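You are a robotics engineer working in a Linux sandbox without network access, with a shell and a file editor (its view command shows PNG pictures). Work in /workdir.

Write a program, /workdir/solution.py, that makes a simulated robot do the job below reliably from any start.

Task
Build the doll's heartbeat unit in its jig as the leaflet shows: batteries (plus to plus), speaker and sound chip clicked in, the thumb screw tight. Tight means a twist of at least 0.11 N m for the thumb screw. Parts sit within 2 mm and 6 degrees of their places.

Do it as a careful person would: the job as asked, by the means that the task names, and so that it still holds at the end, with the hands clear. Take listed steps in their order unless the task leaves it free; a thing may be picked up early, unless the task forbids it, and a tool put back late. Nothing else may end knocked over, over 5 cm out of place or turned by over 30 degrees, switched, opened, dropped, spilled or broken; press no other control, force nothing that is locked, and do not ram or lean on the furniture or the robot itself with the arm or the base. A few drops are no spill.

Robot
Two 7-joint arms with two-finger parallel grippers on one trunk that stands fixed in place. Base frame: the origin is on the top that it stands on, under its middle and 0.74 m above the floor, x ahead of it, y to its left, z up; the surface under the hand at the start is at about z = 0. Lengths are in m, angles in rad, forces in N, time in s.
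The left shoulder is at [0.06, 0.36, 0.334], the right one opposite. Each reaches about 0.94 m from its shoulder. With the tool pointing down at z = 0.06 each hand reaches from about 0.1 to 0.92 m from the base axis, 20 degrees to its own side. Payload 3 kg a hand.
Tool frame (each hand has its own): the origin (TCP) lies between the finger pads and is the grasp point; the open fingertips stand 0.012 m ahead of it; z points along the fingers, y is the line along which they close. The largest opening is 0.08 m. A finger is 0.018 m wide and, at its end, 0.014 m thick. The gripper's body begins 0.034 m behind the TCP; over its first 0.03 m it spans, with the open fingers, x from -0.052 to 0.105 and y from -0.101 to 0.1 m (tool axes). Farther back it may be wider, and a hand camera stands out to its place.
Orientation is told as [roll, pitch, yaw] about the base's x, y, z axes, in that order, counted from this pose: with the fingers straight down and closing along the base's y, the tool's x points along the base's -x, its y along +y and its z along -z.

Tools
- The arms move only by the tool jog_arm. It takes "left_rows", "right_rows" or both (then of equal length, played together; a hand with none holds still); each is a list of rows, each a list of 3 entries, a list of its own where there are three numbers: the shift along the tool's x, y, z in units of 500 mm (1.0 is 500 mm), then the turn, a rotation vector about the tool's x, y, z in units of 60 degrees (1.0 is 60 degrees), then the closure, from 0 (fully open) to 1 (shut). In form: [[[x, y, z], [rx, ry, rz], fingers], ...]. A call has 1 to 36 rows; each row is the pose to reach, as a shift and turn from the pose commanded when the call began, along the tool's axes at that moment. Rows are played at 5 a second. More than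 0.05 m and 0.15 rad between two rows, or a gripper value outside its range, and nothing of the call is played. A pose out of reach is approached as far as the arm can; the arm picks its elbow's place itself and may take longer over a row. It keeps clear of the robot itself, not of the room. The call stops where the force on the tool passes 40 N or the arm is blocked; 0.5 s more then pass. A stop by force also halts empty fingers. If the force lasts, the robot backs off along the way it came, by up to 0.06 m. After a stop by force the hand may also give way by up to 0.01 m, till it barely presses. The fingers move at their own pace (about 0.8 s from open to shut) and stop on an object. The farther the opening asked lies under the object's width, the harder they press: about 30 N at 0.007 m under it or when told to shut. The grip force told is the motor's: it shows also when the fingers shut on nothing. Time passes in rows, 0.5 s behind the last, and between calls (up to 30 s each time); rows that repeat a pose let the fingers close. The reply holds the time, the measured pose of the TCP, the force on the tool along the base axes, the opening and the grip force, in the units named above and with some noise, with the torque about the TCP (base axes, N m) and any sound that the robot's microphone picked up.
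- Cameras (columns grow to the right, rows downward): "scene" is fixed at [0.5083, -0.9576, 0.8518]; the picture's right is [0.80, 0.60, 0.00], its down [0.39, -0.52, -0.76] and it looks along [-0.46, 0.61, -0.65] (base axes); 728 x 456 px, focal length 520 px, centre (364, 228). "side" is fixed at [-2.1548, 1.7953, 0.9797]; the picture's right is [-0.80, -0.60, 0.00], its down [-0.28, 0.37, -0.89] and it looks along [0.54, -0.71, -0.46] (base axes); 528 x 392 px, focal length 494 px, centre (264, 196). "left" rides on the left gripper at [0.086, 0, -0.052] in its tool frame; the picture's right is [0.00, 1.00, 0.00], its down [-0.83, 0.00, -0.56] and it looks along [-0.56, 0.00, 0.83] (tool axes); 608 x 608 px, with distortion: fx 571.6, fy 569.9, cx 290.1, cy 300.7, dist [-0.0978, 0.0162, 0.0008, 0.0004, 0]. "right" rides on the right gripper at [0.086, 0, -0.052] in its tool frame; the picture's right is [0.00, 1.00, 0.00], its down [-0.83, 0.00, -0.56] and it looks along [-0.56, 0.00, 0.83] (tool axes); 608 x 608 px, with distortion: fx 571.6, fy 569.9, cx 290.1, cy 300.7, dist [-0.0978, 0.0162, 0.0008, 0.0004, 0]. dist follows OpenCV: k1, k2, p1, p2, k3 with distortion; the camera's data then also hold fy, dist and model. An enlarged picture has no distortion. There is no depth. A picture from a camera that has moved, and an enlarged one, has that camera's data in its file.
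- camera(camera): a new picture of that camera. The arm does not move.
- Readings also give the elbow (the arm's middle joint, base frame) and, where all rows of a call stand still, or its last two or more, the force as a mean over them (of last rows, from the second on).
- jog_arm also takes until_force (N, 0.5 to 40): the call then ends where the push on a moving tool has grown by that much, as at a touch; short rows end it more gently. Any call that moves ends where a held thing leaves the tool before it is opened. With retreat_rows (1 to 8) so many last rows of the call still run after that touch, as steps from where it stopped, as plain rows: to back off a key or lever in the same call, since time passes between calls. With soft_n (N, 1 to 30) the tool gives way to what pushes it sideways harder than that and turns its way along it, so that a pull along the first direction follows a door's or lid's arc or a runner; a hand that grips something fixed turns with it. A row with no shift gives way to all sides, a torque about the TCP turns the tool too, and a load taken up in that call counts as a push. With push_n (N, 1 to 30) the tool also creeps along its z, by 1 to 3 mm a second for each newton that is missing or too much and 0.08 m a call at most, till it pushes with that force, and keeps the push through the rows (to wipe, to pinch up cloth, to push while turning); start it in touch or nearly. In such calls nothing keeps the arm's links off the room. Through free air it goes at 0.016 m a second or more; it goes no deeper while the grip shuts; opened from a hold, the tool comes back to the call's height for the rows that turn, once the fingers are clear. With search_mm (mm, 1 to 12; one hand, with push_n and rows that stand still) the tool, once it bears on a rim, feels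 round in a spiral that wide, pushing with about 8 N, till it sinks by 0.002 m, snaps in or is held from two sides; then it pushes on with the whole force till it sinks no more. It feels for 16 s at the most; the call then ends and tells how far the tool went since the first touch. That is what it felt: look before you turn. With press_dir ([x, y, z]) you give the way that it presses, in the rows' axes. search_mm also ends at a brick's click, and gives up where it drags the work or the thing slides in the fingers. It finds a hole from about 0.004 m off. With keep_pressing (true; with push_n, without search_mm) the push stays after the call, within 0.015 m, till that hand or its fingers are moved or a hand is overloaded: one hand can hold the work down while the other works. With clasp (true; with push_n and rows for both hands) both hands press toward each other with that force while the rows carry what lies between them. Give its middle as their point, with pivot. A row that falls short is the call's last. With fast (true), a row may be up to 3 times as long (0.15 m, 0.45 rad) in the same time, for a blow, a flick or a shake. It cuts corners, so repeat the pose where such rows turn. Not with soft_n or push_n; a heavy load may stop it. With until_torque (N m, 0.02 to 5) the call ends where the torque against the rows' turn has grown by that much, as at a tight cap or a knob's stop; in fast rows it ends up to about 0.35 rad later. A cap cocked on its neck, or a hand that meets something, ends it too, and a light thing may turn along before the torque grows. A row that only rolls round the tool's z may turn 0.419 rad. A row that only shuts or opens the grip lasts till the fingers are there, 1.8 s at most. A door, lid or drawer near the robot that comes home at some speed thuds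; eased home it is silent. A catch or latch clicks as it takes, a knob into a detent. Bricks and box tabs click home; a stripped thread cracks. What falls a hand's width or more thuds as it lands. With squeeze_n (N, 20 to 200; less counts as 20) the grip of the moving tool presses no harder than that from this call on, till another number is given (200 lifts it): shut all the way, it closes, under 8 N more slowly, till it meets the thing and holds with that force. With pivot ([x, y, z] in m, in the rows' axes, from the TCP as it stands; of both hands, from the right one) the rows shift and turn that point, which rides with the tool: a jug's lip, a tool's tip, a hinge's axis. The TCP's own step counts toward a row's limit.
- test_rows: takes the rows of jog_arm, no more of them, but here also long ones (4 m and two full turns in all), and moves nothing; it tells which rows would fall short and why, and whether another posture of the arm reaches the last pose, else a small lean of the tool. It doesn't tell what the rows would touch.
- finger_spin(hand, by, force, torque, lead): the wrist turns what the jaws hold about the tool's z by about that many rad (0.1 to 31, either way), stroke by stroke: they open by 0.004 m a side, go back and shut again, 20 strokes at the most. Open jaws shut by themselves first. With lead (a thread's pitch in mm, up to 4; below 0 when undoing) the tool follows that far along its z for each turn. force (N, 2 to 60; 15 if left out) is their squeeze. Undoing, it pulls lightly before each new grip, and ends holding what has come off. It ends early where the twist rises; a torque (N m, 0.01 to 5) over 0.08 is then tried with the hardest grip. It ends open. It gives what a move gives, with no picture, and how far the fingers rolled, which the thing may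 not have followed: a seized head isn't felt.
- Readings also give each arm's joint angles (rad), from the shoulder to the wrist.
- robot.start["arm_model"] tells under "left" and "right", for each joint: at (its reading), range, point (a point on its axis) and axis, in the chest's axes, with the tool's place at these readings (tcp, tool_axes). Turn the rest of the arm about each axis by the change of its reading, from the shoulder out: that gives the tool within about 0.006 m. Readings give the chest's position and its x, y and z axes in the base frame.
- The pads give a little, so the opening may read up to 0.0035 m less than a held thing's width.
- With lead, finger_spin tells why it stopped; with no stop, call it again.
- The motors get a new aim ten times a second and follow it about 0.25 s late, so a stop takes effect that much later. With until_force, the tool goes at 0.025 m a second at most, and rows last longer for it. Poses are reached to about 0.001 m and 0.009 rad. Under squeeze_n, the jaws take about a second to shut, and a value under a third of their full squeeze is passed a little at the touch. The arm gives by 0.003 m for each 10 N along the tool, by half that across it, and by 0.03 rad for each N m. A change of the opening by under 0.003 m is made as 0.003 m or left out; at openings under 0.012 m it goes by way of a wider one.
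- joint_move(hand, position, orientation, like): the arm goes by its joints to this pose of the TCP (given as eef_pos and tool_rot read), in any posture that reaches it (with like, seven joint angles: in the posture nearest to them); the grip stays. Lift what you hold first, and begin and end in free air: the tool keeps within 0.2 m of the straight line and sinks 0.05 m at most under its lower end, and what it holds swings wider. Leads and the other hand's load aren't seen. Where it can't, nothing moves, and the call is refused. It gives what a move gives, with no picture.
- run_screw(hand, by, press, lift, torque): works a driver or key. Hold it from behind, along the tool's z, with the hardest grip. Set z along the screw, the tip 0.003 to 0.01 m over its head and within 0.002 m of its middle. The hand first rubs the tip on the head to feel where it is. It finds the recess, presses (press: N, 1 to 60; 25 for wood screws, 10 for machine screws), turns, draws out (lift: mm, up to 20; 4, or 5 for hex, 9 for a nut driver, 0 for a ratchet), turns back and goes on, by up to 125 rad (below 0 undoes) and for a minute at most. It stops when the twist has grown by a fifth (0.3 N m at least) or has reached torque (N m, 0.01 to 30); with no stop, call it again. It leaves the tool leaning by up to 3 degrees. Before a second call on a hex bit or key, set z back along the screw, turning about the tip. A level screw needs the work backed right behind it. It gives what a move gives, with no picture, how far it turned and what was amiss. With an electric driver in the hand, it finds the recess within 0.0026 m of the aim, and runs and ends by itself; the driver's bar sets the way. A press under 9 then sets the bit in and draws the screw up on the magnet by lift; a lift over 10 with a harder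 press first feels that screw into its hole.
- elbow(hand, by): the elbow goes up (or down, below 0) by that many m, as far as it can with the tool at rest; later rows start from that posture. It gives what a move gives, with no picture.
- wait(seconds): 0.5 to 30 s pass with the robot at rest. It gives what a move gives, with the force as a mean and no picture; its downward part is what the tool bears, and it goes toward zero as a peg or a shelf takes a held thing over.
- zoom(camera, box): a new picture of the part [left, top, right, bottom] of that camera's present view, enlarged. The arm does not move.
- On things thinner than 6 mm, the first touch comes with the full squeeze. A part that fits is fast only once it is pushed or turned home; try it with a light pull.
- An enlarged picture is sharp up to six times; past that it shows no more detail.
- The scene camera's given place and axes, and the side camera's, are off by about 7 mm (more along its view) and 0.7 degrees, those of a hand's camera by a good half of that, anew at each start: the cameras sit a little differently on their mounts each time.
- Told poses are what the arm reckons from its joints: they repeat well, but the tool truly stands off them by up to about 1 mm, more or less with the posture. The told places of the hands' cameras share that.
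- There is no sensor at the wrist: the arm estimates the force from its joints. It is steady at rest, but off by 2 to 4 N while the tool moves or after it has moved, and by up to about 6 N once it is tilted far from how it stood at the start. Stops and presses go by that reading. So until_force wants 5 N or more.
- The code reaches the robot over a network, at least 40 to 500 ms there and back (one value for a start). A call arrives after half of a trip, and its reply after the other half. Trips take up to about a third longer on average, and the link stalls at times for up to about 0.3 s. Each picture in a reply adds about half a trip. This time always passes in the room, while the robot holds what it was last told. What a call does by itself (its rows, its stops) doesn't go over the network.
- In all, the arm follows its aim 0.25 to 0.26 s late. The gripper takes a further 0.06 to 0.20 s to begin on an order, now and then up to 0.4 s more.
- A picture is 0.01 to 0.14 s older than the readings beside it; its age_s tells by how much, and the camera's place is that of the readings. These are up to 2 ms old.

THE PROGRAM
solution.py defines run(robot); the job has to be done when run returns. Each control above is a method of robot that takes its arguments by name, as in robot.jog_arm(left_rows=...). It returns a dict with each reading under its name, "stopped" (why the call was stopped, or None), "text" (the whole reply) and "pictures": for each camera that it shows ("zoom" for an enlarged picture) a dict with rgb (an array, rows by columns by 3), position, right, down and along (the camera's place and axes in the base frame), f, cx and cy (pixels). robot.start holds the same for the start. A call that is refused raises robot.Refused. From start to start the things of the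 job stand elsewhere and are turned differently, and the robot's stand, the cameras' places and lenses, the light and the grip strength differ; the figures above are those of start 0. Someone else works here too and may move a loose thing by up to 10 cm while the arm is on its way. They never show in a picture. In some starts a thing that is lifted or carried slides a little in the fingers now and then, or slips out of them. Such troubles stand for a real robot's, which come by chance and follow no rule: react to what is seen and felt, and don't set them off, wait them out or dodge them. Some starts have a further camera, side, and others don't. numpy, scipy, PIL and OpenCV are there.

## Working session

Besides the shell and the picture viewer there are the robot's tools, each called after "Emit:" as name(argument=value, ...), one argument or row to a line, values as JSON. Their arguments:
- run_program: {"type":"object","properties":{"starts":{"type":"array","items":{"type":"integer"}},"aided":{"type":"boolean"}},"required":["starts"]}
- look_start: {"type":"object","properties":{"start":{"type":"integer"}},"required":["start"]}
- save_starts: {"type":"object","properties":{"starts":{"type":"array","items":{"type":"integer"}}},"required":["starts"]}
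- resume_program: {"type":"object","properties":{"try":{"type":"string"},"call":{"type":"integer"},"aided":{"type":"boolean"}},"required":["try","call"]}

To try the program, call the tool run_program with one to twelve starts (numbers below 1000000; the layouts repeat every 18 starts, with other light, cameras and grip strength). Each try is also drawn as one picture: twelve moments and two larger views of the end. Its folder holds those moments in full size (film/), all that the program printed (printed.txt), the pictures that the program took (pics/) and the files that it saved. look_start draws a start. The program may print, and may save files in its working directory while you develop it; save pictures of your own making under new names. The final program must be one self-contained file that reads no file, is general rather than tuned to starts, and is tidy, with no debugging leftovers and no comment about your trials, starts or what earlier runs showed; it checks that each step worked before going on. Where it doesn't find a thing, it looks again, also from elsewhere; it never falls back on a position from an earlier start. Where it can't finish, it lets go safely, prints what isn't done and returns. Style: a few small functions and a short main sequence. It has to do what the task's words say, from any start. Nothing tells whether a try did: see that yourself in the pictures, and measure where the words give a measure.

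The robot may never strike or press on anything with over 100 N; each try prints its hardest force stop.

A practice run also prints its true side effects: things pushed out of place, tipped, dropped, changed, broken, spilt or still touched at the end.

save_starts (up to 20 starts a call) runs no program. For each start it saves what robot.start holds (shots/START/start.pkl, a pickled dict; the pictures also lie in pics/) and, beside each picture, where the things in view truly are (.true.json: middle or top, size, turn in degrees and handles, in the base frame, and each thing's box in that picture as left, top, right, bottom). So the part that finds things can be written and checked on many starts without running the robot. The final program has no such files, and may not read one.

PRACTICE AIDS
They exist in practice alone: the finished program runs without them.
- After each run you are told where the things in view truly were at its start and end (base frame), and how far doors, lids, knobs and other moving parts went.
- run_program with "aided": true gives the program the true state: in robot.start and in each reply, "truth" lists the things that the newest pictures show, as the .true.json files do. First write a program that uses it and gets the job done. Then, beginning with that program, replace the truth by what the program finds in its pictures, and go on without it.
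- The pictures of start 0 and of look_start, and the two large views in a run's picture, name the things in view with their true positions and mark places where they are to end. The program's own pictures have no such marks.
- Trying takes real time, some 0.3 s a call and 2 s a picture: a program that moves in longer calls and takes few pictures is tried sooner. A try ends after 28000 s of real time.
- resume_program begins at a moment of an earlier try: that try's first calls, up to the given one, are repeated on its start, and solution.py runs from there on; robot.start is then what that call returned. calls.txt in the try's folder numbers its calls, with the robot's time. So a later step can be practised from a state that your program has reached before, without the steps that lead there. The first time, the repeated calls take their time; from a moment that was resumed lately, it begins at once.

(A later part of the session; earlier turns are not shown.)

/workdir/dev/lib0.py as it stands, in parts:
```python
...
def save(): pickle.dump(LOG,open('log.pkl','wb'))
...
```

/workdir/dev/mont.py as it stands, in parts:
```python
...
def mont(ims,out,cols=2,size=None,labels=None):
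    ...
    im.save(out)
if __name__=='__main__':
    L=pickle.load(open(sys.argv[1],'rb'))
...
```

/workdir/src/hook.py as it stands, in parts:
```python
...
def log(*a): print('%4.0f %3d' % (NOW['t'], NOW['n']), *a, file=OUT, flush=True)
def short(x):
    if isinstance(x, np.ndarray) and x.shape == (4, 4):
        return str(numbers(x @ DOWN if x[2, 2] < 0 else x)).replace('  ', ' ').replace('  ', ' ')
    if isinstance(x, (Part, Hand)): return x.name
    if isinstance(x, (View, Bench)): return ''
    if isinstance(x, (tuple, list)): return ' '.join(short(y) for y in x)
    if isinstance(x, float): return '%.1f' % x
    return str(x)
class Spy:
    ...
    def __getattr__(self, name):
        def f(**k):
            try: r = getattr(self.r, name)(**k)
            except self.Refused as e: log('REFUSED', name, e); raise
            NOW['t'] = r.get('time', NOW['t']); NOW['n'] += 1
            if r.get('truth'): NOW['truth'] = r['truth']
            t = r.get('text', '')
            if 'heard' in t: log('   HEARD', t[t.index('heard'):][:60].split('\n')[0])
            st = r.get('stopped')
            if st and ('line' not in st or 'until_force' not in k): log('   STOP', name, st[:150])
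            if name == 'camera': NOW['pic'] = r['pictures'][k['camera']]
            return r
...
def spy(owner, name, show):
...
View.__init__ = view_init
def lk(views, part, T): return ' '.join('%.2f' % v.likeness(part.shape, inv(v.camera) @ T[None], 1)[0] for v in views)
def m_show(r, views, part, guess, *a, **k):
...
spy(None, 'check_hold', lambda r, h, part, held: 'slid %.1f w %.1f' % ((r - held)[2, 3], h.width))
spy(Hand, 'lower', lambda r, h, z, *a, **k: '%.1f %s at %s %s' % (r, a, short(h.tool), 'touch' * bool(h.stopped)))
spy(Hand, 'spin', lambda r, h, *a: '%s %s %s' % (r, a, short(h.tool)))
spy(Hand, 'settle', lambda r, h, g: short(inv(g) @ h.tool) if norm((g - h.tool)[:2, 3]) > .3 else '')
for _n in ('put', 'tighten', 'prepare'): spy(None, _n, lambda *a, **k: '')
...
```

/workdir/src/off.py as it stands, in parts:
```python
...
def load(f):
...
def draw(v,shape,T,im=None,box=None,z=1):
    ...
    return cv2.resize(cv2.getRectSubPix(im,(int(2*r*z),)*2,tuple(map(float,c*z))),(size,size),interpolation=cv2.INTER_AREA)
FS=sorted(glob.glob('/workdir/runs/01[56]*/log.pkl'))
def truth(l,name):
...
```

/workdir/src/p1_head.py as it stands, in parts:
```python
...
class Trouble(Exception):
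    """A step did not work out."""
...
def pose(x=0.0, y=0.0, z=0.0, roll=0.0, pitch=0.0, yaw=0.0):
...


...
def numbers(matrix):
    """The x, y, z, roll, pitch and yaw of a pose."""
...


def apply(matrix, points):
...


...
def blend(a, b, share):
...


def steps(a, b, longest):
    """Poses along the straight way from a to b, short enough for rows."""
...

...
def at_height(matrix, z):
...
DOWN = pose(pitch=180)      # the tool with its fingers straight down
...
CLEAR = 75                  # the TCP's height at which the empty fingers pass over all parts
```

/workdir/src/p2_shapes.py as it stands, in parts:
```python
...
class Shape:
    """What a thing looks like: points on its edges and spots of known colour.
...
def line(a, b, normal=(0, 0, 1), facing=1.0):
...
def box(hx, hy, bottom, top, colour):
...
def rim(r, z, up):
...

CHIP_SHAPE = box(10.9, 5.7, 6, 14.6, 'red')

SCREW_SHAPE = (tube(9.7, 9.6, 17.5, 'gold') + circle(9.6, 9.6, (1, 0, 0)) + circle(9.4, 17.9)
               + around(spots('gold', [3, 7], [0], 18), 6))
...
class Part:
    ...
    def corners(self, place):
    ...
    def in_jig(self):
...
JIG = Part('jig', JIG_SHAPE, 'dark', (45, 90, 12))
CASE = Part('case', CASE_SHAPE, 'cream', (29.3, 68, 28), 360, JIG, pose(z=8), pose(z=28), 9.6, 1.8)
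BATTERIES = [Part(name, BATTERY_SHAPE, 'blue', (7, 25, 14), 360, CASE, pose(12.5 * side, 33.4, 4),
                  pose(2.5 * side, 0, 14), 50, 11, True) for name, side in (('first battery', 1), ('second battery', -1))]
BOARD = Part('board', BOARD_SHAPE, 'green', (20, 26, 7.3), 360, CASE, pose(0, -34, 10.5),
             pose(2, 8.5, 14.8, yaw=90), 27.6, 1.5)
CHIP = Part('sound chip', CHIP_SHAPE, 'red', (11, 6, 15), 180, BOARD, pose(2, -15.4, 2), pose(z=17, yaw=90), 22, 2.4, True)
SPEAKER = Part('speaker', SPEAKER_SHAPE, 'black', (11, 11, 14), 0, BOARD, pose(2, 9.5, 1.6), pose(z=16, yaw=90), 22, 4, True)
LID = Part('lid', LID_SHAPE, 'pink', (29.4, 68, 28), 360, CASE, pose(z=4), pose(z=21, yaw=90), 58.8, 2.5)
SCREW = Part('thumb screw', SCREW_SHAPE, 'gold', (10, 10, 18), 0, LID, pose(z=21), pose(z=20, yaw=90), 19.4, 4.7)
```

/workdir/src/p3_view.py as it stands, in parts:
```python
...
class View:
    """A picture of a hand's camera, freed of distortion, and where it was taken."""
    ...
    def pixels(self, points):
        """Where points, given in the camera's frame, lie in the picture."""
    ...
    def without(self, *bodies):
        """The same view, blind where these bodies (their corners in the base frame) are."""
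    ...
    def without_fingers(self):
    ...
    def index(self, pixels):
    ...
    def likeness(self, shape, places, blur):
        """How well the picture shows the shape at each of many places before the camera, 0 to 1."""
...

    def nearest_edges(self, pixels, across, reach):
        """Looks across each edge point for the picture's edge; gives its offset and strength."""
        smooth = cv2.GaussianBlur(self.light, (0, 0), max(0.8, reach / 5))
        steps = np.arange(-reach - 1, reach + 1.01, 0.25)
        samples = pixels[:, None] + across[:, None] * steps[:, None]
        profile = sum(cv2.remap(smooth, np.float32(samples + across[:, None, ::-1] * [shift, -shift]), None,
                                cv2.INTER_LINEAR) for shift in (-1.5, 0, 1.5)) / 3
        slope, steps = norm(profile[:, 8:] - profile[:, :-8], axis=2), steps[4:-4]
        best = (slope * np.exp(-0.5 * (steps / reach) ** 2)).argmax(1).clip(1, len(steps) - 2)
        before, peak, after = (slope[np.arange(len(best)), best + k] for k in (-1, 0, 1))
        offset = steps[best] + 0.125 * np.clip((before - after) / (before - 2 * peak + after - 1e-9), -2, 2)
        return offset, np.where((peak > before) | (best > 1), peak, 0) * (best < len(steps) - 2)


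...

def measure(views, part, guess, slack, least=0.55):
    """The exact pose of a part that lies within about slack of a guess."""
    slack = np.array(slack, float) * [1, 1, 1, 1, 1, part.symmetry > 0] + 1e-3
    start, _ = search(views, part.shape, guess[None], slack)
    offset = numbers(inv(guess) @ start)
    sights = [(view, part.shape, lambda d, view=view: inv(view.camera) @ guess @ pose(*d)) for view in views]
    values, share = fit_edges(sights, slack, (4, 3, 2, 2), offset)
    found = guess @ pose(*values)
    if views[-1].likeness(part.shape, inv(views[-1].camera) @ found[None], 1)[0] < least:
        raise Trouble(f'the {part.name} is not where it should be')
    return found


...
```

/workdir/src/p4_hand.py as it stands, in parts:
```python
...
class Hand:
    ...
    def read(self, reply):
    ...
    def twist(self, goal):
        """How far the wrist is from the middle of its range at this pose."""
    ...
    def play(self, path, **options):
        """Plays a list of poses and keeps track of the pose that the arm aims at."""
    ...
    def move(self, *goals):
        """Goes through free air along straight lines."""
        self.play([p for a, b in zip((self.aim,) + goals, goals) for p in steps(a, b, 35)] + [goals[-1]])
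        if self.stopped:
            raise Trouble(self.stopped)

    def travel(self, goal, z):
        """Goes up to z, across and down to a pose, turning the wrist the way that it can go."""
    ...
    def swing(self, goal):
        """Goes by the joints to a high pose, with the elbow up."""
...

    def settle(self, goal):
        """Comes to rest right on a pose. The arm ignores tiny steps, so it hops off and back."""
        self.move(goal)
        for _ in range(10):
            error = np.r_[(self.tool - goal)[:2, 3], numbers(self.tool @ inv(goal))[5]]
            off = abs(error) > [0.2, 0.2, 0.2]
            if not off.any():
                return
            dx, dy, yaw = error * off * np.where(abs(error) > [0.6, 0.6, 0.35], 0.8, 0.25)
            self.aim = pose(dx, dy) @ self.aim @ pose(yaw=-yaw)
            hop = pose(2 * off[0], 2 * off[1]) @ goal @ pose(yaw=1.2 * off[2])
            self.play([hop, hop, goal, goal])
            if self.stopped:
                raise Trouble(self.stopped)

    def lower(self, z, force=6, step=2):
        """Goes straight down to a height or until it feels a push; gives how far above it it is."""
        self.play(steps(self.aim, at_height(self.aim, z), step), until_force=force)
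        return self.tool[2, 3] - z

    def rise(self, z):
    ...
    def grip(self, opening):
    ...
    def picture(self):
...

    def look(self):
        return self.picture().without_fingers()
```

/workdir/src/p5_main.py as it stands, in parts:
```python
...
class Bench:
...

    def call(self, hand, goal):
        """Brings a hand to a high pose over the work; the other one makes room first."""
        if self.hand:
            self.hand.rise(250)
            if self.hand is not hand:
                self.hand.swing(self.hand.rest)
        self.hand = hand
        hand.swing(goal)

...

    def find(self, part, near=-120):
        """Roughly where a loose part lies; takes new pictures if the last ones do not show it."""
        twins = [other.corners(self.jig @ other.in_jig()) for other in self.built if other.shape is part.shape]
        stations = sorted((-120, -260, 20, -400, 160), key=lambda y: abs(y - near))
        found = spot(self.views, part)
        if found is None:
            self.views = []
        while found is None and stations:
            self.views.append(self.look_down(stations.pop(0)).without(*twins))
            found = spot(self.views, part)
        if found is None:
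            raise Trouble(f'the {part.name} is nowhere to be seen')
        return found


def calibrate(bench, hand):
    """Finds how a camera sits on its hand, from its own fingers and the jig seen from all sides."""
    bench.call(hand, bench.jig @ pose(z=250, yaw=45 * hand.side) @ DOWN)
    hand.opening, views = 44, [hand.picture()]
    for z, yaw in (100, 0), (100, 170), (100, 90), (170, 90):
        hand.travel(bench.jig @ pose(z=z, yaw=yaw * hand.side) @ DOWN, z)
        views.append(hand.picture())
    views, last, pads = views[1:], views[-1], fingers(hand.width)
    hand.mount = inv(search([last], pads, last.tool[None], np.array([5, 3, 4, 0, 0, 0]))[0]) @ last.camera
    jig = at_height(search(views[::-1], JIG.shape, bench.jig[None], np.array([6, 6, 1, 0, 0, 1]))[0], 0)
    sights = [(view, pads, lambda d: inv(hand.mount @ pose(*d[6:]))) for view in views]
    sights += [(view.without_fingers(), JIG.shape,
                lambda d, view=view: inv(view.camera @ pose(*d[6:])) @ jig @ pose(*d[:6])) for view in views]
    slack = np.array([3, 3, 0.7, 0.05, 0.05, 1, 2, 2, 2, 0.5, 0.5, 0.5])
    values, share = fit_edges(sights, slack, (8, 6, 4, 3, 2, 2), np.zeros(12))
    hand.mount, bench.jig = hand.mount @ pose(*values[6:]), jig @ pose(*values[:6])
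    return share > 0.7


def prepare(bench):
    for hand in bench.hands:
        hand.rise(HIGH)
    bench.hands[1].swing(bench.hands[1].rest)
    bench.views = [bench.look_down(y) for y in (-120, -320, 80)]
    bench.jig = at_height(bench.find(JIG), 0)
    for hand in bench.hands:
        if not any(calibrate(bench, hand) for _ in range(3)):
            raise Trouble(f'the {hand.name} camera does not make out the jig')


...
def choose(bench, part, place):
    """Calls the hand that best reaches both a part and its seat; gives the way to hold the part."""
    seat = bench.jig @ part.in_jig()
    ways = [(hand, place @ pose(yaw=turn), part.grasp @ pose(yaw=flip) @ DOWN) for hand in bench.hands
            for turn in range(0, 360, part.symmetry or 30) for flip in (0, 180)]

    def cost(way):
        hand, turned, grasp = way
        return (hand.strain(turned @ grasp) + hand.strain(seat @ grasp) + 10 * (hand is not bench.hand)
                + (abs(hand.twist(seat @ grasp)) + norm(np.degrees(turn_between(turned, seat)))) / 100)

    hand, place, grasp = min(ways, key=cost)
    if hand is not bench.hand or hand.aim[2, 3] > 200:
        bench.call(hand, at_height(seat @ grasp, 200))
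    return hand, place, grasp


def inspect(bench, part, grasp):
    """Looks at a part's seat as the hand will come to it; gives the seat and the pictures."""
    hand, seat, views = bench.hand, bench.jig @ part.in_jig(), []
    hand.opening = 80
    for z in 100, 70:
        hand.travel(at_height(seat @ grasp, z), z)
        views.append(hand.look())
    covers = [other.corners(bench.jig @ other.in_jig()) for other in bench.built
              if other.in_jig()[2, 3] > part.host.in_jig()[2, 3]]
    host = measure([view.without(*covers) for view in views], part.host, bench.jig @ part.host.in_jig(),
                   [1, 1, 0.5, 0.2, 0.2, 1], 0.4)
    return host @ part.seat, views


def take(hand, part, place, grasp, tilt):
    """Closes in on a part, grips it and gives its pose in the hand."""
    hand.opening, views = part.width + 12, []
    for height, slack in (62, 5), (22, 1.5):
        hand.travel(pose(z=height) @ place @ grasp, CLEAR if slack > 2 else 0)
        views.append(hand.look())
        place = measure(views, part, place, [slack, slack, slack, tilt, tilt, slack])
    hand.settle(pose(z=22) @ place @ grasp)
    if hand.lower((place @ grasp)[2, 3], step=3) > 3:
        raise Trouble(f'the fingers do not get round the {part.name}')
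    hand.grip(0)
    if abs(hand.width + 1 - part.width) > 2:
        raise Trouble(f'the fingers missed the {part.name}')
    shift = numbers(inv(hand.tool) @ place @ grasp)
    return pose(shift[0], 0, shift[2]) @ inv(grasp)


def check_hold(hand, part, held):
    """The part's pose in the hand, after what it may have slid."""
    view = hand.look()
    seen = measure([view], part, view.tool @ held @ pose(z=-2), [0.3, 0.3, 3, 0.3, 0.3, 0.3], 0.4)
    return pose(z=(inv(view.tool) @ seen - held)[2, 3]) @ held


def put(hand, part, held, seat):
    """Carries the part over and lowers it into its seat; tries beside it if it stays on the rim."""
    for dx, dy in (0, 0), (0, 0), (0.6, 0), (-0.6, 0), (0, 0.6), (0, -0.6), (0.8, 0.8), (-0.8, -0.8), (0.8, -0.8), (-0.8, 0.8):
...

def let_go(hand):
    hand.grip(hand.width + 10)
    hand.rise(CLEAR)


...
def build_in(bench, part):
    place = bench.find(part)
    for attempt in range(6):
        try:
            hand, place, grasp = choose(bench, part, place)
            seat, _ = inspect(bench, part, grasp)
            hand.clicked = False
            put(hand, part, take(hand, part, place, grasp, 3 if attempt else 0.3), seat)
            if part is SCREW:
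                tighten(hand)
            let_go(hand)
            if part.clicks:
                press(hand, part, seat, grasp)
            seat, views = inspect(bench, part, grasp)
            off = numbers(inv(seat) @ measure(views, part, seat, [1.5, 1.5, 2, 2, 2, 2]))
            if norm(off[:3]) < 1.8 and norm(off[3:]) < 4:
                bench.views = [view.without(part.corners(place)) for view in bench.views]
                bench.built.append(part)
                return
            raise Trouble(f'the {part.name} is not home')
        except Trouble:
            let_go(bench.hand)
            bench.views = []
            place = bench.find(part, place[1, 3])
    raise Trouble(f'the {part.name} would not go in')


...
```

```bash
cd /workdir/runs; python - <<'EOF'
import pickle,glob,numpy as np
np.set_printoptions(precision=2,suppress=True,linewidth=200)
rec,des=pickle.load(open(sorted(glob.glob('*/e1.pkl'))[-1],'rb'))
R=np.array(rec); d=R[:,2]-R[:,1]; f=R[:,3]-R[:,1]
from PIL import Image,ImageDraw
im=Image.new('RGB',(1200,400),'white'); D=ImageDraw.Draw(im)
for k,(i,s) in enumerate(((0,80),(1,80),(3,160))):
    c=200+400*k
    for g in np.arange(-2,2.1,.5): D.line([c+g*80,0,c+g*80,400],fill='#ddd'); D.line([c-190,200-g*80,c+190,200-g*80],fill='#ddd')
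    D.line([c-190,390,c+190,10],fill='#88f')
    for a,b in zip(d[:,i],f[:,i]): D.ellipse([c+a*s-2,200-b*s-2,c+a*s+2,200-b*s+2],fill='red')
im.save('/tmp/a.png')
for g,p,q in des: print((p-g)[[0,1,3]],(q-g)[[0,1,3]])
EOF
```

```text
[-0.11 -0.29 -0.18] [ 0.39 -0.49 -0.18]
[-0.36 -0.07 -0.18] [-0.56 -0.47 -0.18]
[-0.1  -0.22 -0.18] [ 0.   -0.02 -0.18]
[-0.27 -0.14 -0.18] [ 0.23 -0.04 -0.18]
[ 0.21 -0.31 -0.18] [ 0.01 -0.31 -0.18]
[-0.08 -0.38 -0.18] [-0.28 -0.08 -0.18]
[-0.02 -0.31 -0.18] [ 0.08 -0.51 -0.18]
[-0.26 -0.07 -0.18] [ 0.14 -0.37 -0.18]
[-0.15 -0.2  -0.18] [ 0.15 -0.8  -0.18]
[ 0.48 -0.41 -0.18] [-0.02 -0.21 -0.18]
[-0.62  0.   -0.18] [ 0.18 -0.5  -0.18]
[-0.13 -0.42 -0.18] [ 0.37 -0.02 -0.18]
[ 0.18 -0.26 -0.18] [-0.22 -0.36 -0.18]
[-0.34 -0.45 -0.18] [-0.34 -0.75 -0.18]
[ 0.23 -0.32 -0.18] [-0.17 -0.52 -0.18]
[ 0.01 -0.   -0.18] [-0.19 -0.3  -0.18]
[-0.13 -0.23 -0.18] [ 0.27 -0.13 -0.18]
[-0.68 -0.24 -0.18] [-0.48 -0.54 -0.3 ]
[ 0.17 -0.3  -0.18] [-0.23 -0.   -0.3 ]
[ 0.18  0.23 -0.18] [-0.12 -0.17 -0.18]
[ 0.04  0.37 -0.18] [ 0.44 -0.23 -0.18]
[-0.16 -0.   -0.18] [ 0.44 -0.   -0.18]
[-0.41  0.21 -0.18] [-0.31 -0.09 -0.18]
[-0.02 -0.16 -0.18] [-0.02 -0.46 -0.18]
```

View /tmp/a.png

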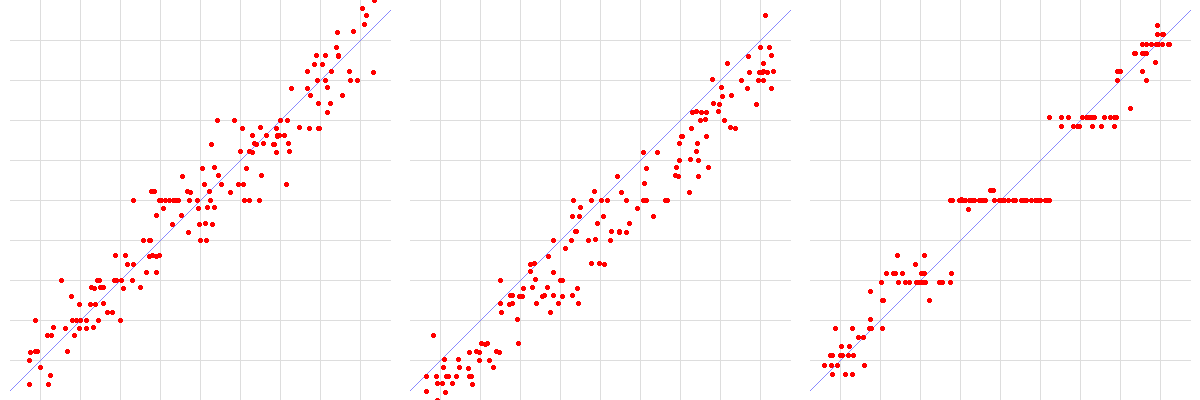

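```bash
cd /workdir; dev/o 017_start39 200 | tail -22; cat > src/show.py <<'EOF'
from off import *
import json
from PIL import Image
PARTS={p.name:p for p in [JIG,CASE,*BATTERIES,BOARD,CHIP,SPEAKER,LID,SCREW]}
def loadrun(d):
    d='/workdir/runs/'+d; D=pickle.load(open(d+'/dump.pkl','rb'))
    V=[x for x in D if 'n' in x]; P=sorted(glob.glob(d+'/pics/*.png'),key=lambda p:int(os.path.basename(p).split('_')[0]))
    P=[p for p in P if not os.path.basename(p).startswith('000')]
    for x,p in zip(V,P): x['file']=p
    return {x['n']:x for x in V},[x for x in D if 'measure' in x]
def view(x,mount=None):
    j=json.load(open(x['file'][:-4]+'.json')); j['rgb']=np.array(Image.open(x['file']).convert('RGB'))
    h=types.SimpleNamespace(mount=x['mount'] if mount is None else mount,grey=x['grey'],tool=x['tool'],width=x['w'])
    return View(j,h).without_fingers()
if __name__=='__main__':
    ims=[]
    for a in sys.argv[1:]:
        if 'start' in a: V,M=loadrun(a); continue
        n=int(a); v=view(V[n]); im=None
        for m in M:
            if n in m['views'] and m['found'] is not None: im=draw(v,PARTS[m['measure']].shape,m['found'],im)
        if im is None: im=v.rgb.clip(0,255).astype(np.uint8)
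        cv2.putText(im,a,(5,25),0,.8,(255,255,0),2); ims.append(im)
    mont(ims,'/tmp/a.png',min(3,len(ims)) if len(ims)!=4 else 2)
EOF
cd src; cat ../dev/mont.py | head -20; cat ../runs/017_start39/pics/$(ls ../runs/017_start39/pics | grep json | tail -1) | tr -d ' \n'| cut -c1-600; python show.py 017_start39 54 86 150 194 100 165
```

```text
 464 299 build_in DONE sound chip
 464 299 find speaker [ 223.7 -194.5 9.6 0.  0.  0. ] (222 -195 0-14 y-17 t0)
 464 299 choose ---- speaker left [ 223.7 -194.5 9.6 0.  0.  0. ] [ 0. 0. 16. 0. -0. -90.]
 468 303 measure board [290.3 -94.2 18.4 -0.1 0.1 0.2] d[-0.1 -0. -0.3 -0.1 0.1 -0.1] L 0.71 0.68 (290 -94 19-26 y0 t0)
 470 305 measure speaker [ 222. -195.1 -0.2 0. -0.  0. ] d[-1.7 -0.7 -9.8 0. -0. 0. ] L 0.93 (222 -195 0-14 y-17 t0)
 472 307 measure speaker [ 222. -194.8 0.6 -0.1 -0.1 -0. ] d[-0. 0.4 0.9 -0.1 -0.1 0. ] L 0.93 0.80 (222 -195 0-14 y-17 t0)
 489 319 lower -0.4 () at [ 222.4 -194.3 16.2 0.2 -0.3 -89.9] 
 490 320 take w 20.3 [-0.4 0. -0.4 0. 0. 0. ]
 492 322 measure speaker [291.8 -84.2 47.2 -0.3 -0.1 0. ] d[ 0.1 0.2 2.2 -0.1 0.1 0. ] L 0.58 (291 -84 47-61 y-17 t0)
 492 322 check_hold slid -0.2 w 20.3
 503 328 lower 6.5 () at [292.2 -84.8 40.4 0.2 -0.3 -89.9] touch
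 504 330 measure speaker [292. -84.7 47.7 -0.3 -0.3 0.1] d[ 0.1 0.2 2. -0. -0. 0. ] L 0.56 (292 -85 47-61 y-17 t0)
 504 330 check_hold slid 0.0 w 20.3
 511 333 lower 4.2 () at [292.5 -85. 38.1 0.2 -0.3 -89.9] touch
 521 338 lower 22.2 (12, 1) at [292.8 -85.7 48.6 0. -0.4 -89.6] touch
 523 339 lower 22.1 (20, 1) at [292.4 -85.3 48.5 0. -0.4 -89.6] touch
 527 340    HEARD heard: snap
 527 340 lower 20.9 (28, 1) at [292.8 -85.8 47.3 0. -0.4 -89.6] touch
 531 345 measure board [290.3 -95.6 18.8 -0.2 0.1 0.2] d[-0.1 -1.4 0.1 -0.1 0.1 -0.1] L 0.59 0.61 (290 -94 19-26 y0 t0)
 531 345 measure speaker [292.2 -83.8 21.7 0.9 0.1 0.2] d[-0. 2.3 1.3 1.1 0. -0. ] L 0.84 0.75 (292 -84 21-35 y-17 t0)
 535 348 REFUSED joint_move it found no way there; nothing moved
 536 349 END cpu 36
import sys,pickle,numpy as np
from PIL import Image,ImageDraw
def mont(ims,out,cols=2,size=None,labels=None):
    ims=[Image.fromarray(i) if isinstance(i,np.ndarray) else i for i in ims]
    if size: ims=[i.resize(size,Image.LANCZOS) for i in ims]
    W=max(i.size[0] for i in ims);H=max(i.size[1] for i in ims)
    im=Image.new('RGB',(W*cols,H*((len(ims)+cols-1)//cols)))
    d=ImageDraw.Draw(im)
    for k,i in enumerate(ims):
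        im.paste(i,((k%cols)*W,(k//cols)*H))
        if labels: d.text(((k%cols)*W+3,(k//cols)*H+3),str(labels[k]),fill=(255,255,0))
    im.save(out)
if __name__=='__main__':
    L=pickle.load(open(sys.argv[1],'rb'))
    if len(sys.argv)==2:
        print([(i,l['tag']) for i,l in enumerate(L)])
    else:
        idx=[int(a) for a in sys.argv[2:]]
        mont([L[i]['pic']['rgb'] for i in idx],'/tmp/a.png',2,labels=[(i,L[i]['tag']) for i in idx])
{"position":[0.2911,0.0036,0.1214],"right":[1.0,0.0065,-0.002],"down":[0.0064,-0.8213,0.5705],"along":[0.0021,-0.5705,-0.8213],"f":571.6,"cx":290.1,"cy":300.7,"fy":569.9,"dist":[-0.0978,0.0162,0.0008,0.0004,0],"model":"radial","age_s":0.069}
```

View /tmp/a.png

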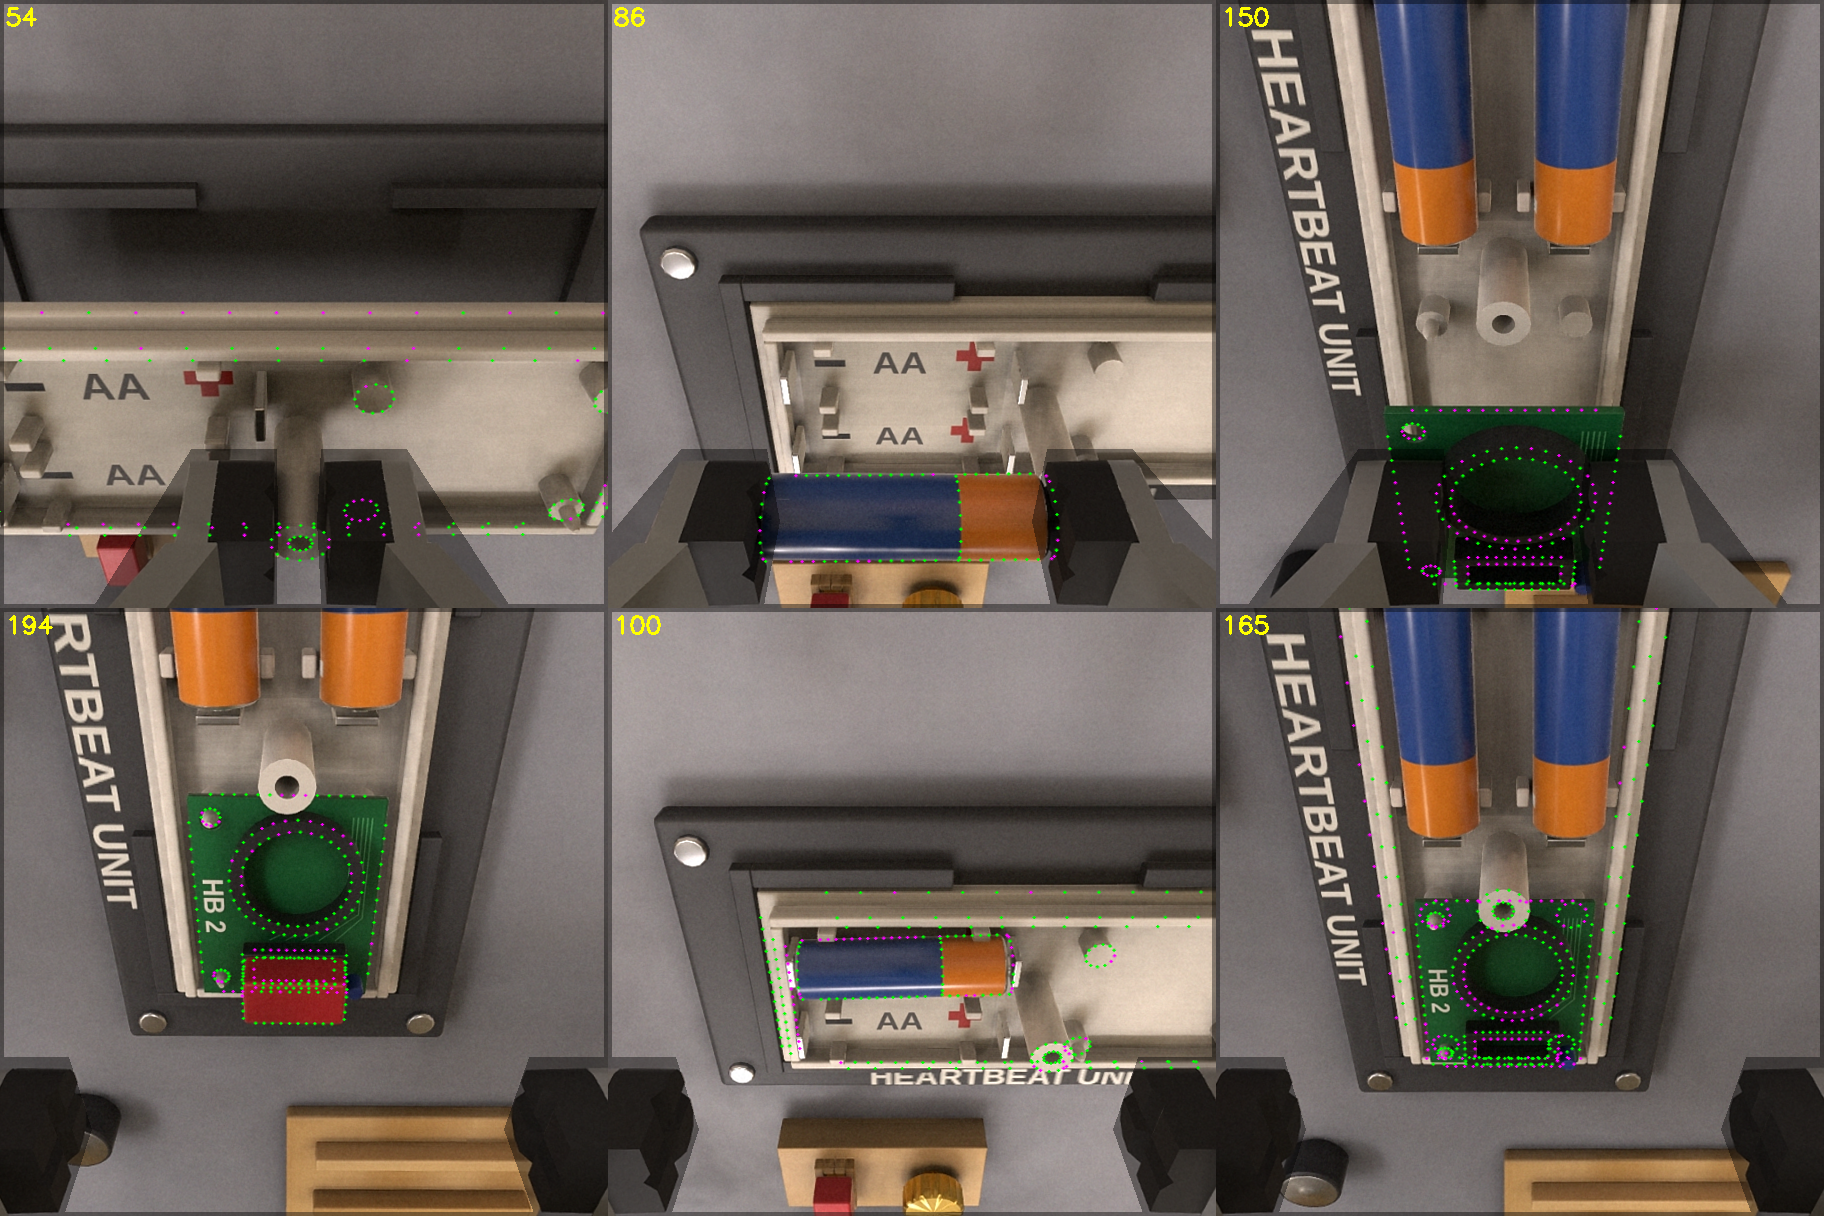

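```bash
cd /workdir/src; python - <<'EOF'
s=open('p4_hand.py').read()
a=s.index('    def settle'); b=s.index('    def lower')
s=s[:a]+s[b:]
s=s.replace('''        """Goes through free air along straight lines."""
        self.play([p for a, b in zip((self.aim,) + goals, goals) for p in steps(a, b, 35)] + [goals[-1]])
        if self.stopped:
            raise Trouble(self.stopped)
''','''        """Goes through free air along straight lines, and learns from how far off it ends."""
        self.play([p for a, b in zip((self.aim,) + goals, goals) for p in steps(a, b, 35)] + [goals[-1]])
        if self.stopped:
            raise Trouble(self.stopped)
        if norm((self.tool - self.aim)[:3, 3]) < 4:
            self.aim = blend(self.aim, self.tool, 0.4)
''')
s=s.replace('''    def look(self):
        return self.picture().without_fingers()
''','''    def look(self):
        return self.picture().without_fingers()

    def look_across(self, goal, z):
        """A picture from height z over a pose, with the hand turned a quarter turn from it."""
        self.travel(min((at_height(goal, z) @ pose(yaw=yaw) for yaw in (90, -90)), key=lambda p: abs(self.twist(p))), z)
        return self.look()
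''')
open('p4_hand.py','w').write(s)

s=open('p3_view.py').read()
s=s.replace('''    def nearest_edges(''','''    def shows(self, shape, where):
        """The likeness of what is not hidden of a shape at one pose in the base frame."""
        place = inv(self.camera) @ where
        edges, spots = (rows[self.clear[self.index(self.pixels(apply(place, rows[:, :3])))] > 0]
                        for rows in (shape.edges, shape.spots))
        return self.likeness(Shape(edges, spots), place[None], 1)[0]

    def nearest_edges(''')
s=s.replace("def measure(views, part, guess, slack, least=0.55):","def measure(views, part, guess, slack):")
s=s.replace("views[-1].likeness(part.shape, inv(views[-1].camera) @ found[None], 1)[0] < least","views[-1].shows(part.shape, found) < 0.5")
open('p3_view.py','w').write(s)

s=open('p2_shapes.py').read()
s=s.replace("CHIP_SHAPE = box(10.9, 5.7, 6, 14.6, 'red')\n","""CHIP_SHAPE = box(10.9, 5.7, 6, 14.6, 'red')
CHIP_SHAPE.edges = CHIP_SHAPE.edges[CHIP_SHAPE.edges[:, 2] > 6.1]     # its holder hides the lower edge
""")
open('p2_shapes.py','w').write(s)

s=open('p5_main.py').read()
a=s.index('    def call('); b=s.index('    def find')
s=s[:a]+'''    def call(self, hand):
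        """Brings a hand over the work; the other one makes room first."""
        if hand is not self.hand:
            if self.hand:
                self.hand.rise(250)
                self.hand.swing(self.hand.rest)
            self.hand = hand
            hand.swing(pose(330, -80, 300, yaw=90 * hand.side) @ DOWN)

    def look_down(self, y):
        hand = self.hand
        hand.travel(pose(290, y, 460, roll=180, yaw=90 + 90 * hand.side) @ inv(hand.mount), 250)
        return hand.look()

'''+s[b:]
s=s.replace('''    bench.call(hand, bench.jig @ pose(z=250, yaw=45 * hand.side) @ DOWN)
''','''    bench.call(hand)
''')
s=s.replace('''    bench.views = [bench.look_down(y)''','''    bench.call(bench.hands[0])
    bench.views = [bench.look_down(y)''')
s=s.replace('''    if hand is not bench.hand or hand.aim[2, 3] > 200:
        bench.call(hand, at_height(seat @ grasp, 200))
''','''    bench.call(hand)
''')
a=s.index('def inspect'); b=s.index('def let_go')
s=s[:a]+'''def inspect(bench, part, grasp):
    """Looks at a part's seat from two sides, last as the hand will come to it; gives the seat and the pictures."""
    hand, seat = bench.hand, bench.jig @ part.in_jig()
    hand.opening = 80
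    views = [hand.look_across(seat @ grasp, 100)]
    hand.travel(at_height(seat @ grasp, CLEAR), 0)
    views.append(hand.look())
    covers = [other.corners(bench.jig @ other.in_jig()) for other in bench.built + [part] * bench.placed
              if other.in_jig()[2, 3] > part.host.in_jig()[2, 3]]
    host = measure([view.without(*covers) for view in views], part.host, bench.jig @ part.host.in_jig(),
                   [1, 1, 0.5, 0.1, 0.1, 1])
    return host @ part.seat, views


def take(hand, part, place, grasp, tilt):
    """Closes in on a part, grips it and gives its pose in the hand."""
    hand.opening = part.width + 12
    views = [hand.look_across(place @ grasp, (place @ grasp)[2, 3] + 70)]
    place = measure(views, part, place, [5, 5, 5, tilt, tilt, 5])
    hand.travel(pose(z=60) @ place @ grasp, 0)
    hand.move(pose(z=24) @ place @ grasp)
    place = measure(views + [hand.look()], part, place, [1.5, 1.5, 1.5, tilt, tilt, 1.5])
    hand.move(pose(z=20) @ place @ grasp)
    if hand.lower((place @ grasp)[2, 3], step=3) > 3:
        raise Trouble(f'the fingers do not get round the {part.name}')
    hand.grip(0)
    if abs(hand.width + 1.3 - part.width) > 2:
        raise Trouble(f'the fingers missed the {part.name}')
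    shift = numbers(inv(hand.tool) @ place @ grasp)
    return pose(shift[0], 0, shift[2]) @ inv(grasp)


def check_hold(hand, part, held):
    """The part's pose in the hand, after what it may have slid."""
    view = hand.look()
    seen = measure([view], part, view.tool @ held @ pose(z=-2), [0.1, 0.1, 3, 0.3, 0.3, 0.3])
    return pose(z=(inv(view.tool) @ seen - held)[2, 3]) @ held


def put(hand, part, held, seat):
    """Carries the part over and lowers it into its seat; tries beside it if it stays on the rim."""
    for dx, dy in (0, 0), (0, 0), (0.6, 0), (-0.6, 0), (0, 0.6), (0, -0.6), (0.8, 0.8), (-0.8, -0.8), (0.8, -0.8), (-0.8, 0.8):
        over = at_height(pose(dx, dy) @ seat, 50) @ inv(held)
        hand.travel(over, over[2, 3])
        held = check_hold(hand, part, held)
        hand.move(pose(z=-4) @ over)
        if hand.lower((seat @ inv(held))[2, 3] - 1.5, step=1.5) - 1.5 < part.entered:
            return
        if 'left the tool' in hand.stopped:
            break
    raise Trouble(f'the {part.name} does not go into its seat')


'''+s[b:]
s=s.replace("            seat, _ = inspect(bench, part, grasp)\n","            bench.placed = False\n            seat, _ = inspect(bench, part, grasp)\n")
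s=s.replace("            seat, views = inspect(bench, part, grasp)\n","            bench.placed = True\n            seat, views = inspect(bench, part, grasp)\n")
s=s.replace("norm(off[:3]) < 1.8","norm(off[:3]) < 2.5")
open('p5_main.py','w').write(s)

s=open('hook.py').read()
s=s.replace("spy(Hand, 'settle', lambda r, h, g: short(inv(g) @ h.tool) if norm((g - h.tool)[:2, 3]) > .3 else '')","spy(Hand, 'move', lambda r, h, *g: 'off ' + str((h.tool - g[-1])[:3, 3]) if norm((g[-1] - h.tool)[:3, 3]) > 1 else '')")
s=s.replace("'%.2f' % v.likeness(part.shape, inv(v.camera) @ T[None], 1)[0]","'%.2f' % v.shows(part.shape, T)")
s=s.replace("if st and ('line' not in st or 'until_force' not in k): log('   STOP', name, st[:150])","if st and ('line' not in st or 'until_force' not in k or not NOW.get('told')): log('   STOP', name, st[:250]); NOW['told'] = 1")
s=s.replace("spy(None, 'put'","spy(None, 'put'")
s=s.replace("spy(Hand, 'lower', lambda r, h, z, *a, **k: '%.1f %s at %s %s' % (r, a, short(h.tool), 'touch' * bool(h.stopped)))","spy(Hand, 'lower', lambda r, h, z, *a, **k: '%.1f %s at %s %s e%s' % (r, a, short(h.tool), 'touch' * bool(h.stopped), (h.tool - h.aim)[:2, 3]))")
open('hook.py','w').write(s)
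EOF
./build hook.py
```

```text
814 ../solution.py
```

Emit:
run_program(
  starts=[39,1,2,9],
  aided=true,
)

```text
start 39: the program ran to its end; ended at 228 s after 111 calls; force stops 0; side effects: none; picture: runs/019_start39/film.png
truly, at the start (base frame, m): heartbeat case middle [0.354, 0.141, 0.014], turned -103.0 degrees; circuit board middle [0.326, -0.217, 0.018], turned -88.0 degrees; heartbeat lid middle [0.236, 0.155, 0.014], turned -77.0 degrees; battery middle [0.318, -0.305, 0.013], turned -90.0 degrees; battery middle [0.362, -0.305, 0.013], turned -90.0 degrees; speaker middle [0.222, -0.195, 0.007], turned -107.0 degrees; sound chip middle [0.2, -0.004, 0.019], turned -90.0 degrees; thumb screw middle [0.2, -0.037, 0.015], turned -90.0 degrees; leaflet middle [0.554, 0.0, 0.133], turned -86.0 degrees; hollow doll leg middle [0.309, 0.312, 0.016], turned -90.0 degrees; hollow doll head middle [0.31, 0.395, 0.031], turned -90.0 degrees
truly, at the end (base frame, m): heartbeat case middle [0.29, -0.06, 0.022], turned -90.0 degrees; circuit board middle [0.326, -0.217, 0.018], turned -88.0 degrees; heartbeat lid middle [0.236, 0.155, 0.014], turned -77.0 degrees; battery middle [0.318, -0.305, 0.013], turned -90.0 degrees; battery middle [0.362, -0.305, 0.013], turned -90.0 degrees; speaker middle [0.222, -0.195, 0.007], turned -107.0 degrees; sound chip middle [0.2, -0.004, 0.019], turned -90.0 degrees; thumb screw middle [0.2, -0.037, 0.015], turned -90.0 degrees; leaflet middle [0.554, 0.0, 0.133], turned -86.0 degrees
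Stopped, as the case would not go in. Not built in: case, first battery, second battery, board, sound chip, speaker, lid, thumb screw

start 1: the program ran to its end; ended at 407 s after 184 calls; force stops 0; side effects: none; picture: runs/019_start1/film.png
truly, at the start (base frame, m): heartbeat case middle [0.325, 0.145, 0.014], turned -72.0 degrees; circuit board middle [0.35, -0.218, 0.018], turned -84.0 degrees; heartbeat lid middle [0.198, 0.12, 0.014], turned -115.0 degrees; battery middle [0.318, -0.305, 0.013], turned -90.0 degrees; battery middle [0.362, -0.305, 0.013], turned -90.0 degrees; speaker middle [0.148, -0.127, 0.007], turned -108.0 degrees; leaflet middle [0.558, -0.046, 0.133], turned -95.0 degrees; hollow doll leg middle [0.309, 0.312, 0.016], turned -90.0 degrees; hollow doll head middle [0.31, 0.395, 0.031], turned -90.0 degrees
truly, at the end (base frame, m): heartbeat case middle [0.29, -0.06, 0.022], turned -90.0 degrees; circuit board middle [0.35, -0.218, 0.018], turned -84.0 degrees; heartbeat lid middle [0.198, 0.12, 0.014], turned -115.0 degrees; battery middle [0.318, -0.305, 0.013], turned -90.0 degrees; battery middle [0.362, -0.305, 0.013], turned -90.0 degrees; speaker middle [0.148, -0.127, 0.007], turned -108.0 degrees; sound chip middle [0.2, -0.004, 0.019], turned -90.0 degrees; thumb screw middle [0.2, -0.037, 0.015], turned -90.0 degrees; leaflet middle [0.558, -0.046, 0.133], turned -95.0 degrees
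Stopped, as the case would not go in. Not built in: case, first battery, second battery, board, sound chip, speaker, lid, thumb screw

start 2: the program ran to its end; ended at 265 s after 120 calls; force stops 0; side effects: none; picture: runs/019_start2/film.png
truly, at the start (base frame, m): heartbeat case middle [0.331, 0.182, 0.014], turned -68.0 degrees; circuit board middle [0.34, -0.22, 0.018], turned -90.0 degrees; heartbeat lid middle [0.108, 0.061, 0.014], turned -97.0 degrees; battery middle [0.318, -0.305, 0.013], turned -90.0 degrees; battery middle [0.362, -0.305, 0.013], turned -90.0 degrees; speaker middle [0.148, -0.112, 0.007], turned -87.0 degrees; leaflet middle [0.559, -0.009, 0.133], turned -87.0 degrees; hollow doll leg middle [0.309, 0.312, 0.016], turned -90.0 degrees
truly, at the end (base frame, m): heartbeat case middle [0.29, -0.06, 0.022], turned -90.0 degrees; circuit board middle [0.34, -0.22, 0.018], turned -90.0 degrees; heartbeat lid middle [0.108, 0.061, 0.014], turned -97.0 degrees; battery middle [0.318, -0.305, 0.013], turned -90.0 degrees; battery middle [0.362, -0.305, 0.013], turned -90.0 degrees; speaker middle [0.148, -0.112, 0.007], turned -87.0 degrees; sound chip middle [0.2, -0.004, 0.019], turned -90.0 degrees; thumb screw middle [0.2, -0.037, 0.015], turned -90.0 degrees; leaflet middle [0.559, -0.009, 0.133], turned -87.0 degrees
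Stopped, as the case would not go in. Not built in: case, first battery, second battery, board, sound chip, speaker, lid, thumb screw

start 9: the program ran to its end; ended at 246 s after 124 calls; force stops 2, the hardest at 62 N; side effects: none; picture: runs/019_start9/film.png
truly, at the start (base frame, m): heartbeat case middle [0.477, -0.01, 0.014], turned -65.0 degrees; circuit board middle [0.395, -0.372, 0.018], turned -89.0 degrees; heartbeat lid middle [0.143, -0.114, 0.014], turned -128.0 degrees; battery middle [0.368, -0.455, 0.013], turned -90.0 degrees; battery middle [0.412, -0.455, 0.013], turned -90.0 degrees; leaflet middle [0.569, -0.333, 0.133], turned -89.0 degrees; hollow doll leg middle [0.359, 0.162, 0.016], turned -90.0 degrees
truly, at the end (base frame, m): heartbeat case middle [0.34, -0.21, 0.022], turned -90.0 degrees; circuit board middle [0.395, -0.372, 0.018], turned -89.0 degrees; heartbeat lid middle [0.143, -0.114, 0.014], turned -128.0 degrees; battery middle [0.368, -0.455, 0.013], turned -90.0 degrees; battery middle [0.412, -0.455, 0.013], turned -90.0 degrees; speaker middle [0.211, -0.231, 0.007], turned -67.0 degrees; sound chip middle [0.25, -0.154, 0.019], turned -90.0 degrees; thumb screw middle [0.25, -0.187, 0.015], turned -90.0 degrees; leaflet middle [0.569, -0.333, 0.133], turned -89.0 degrees
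Stopped, as the case would not go in. Not built in: case, first battery, second battery, board, sound chip, speaker, lid, thumb screw
```

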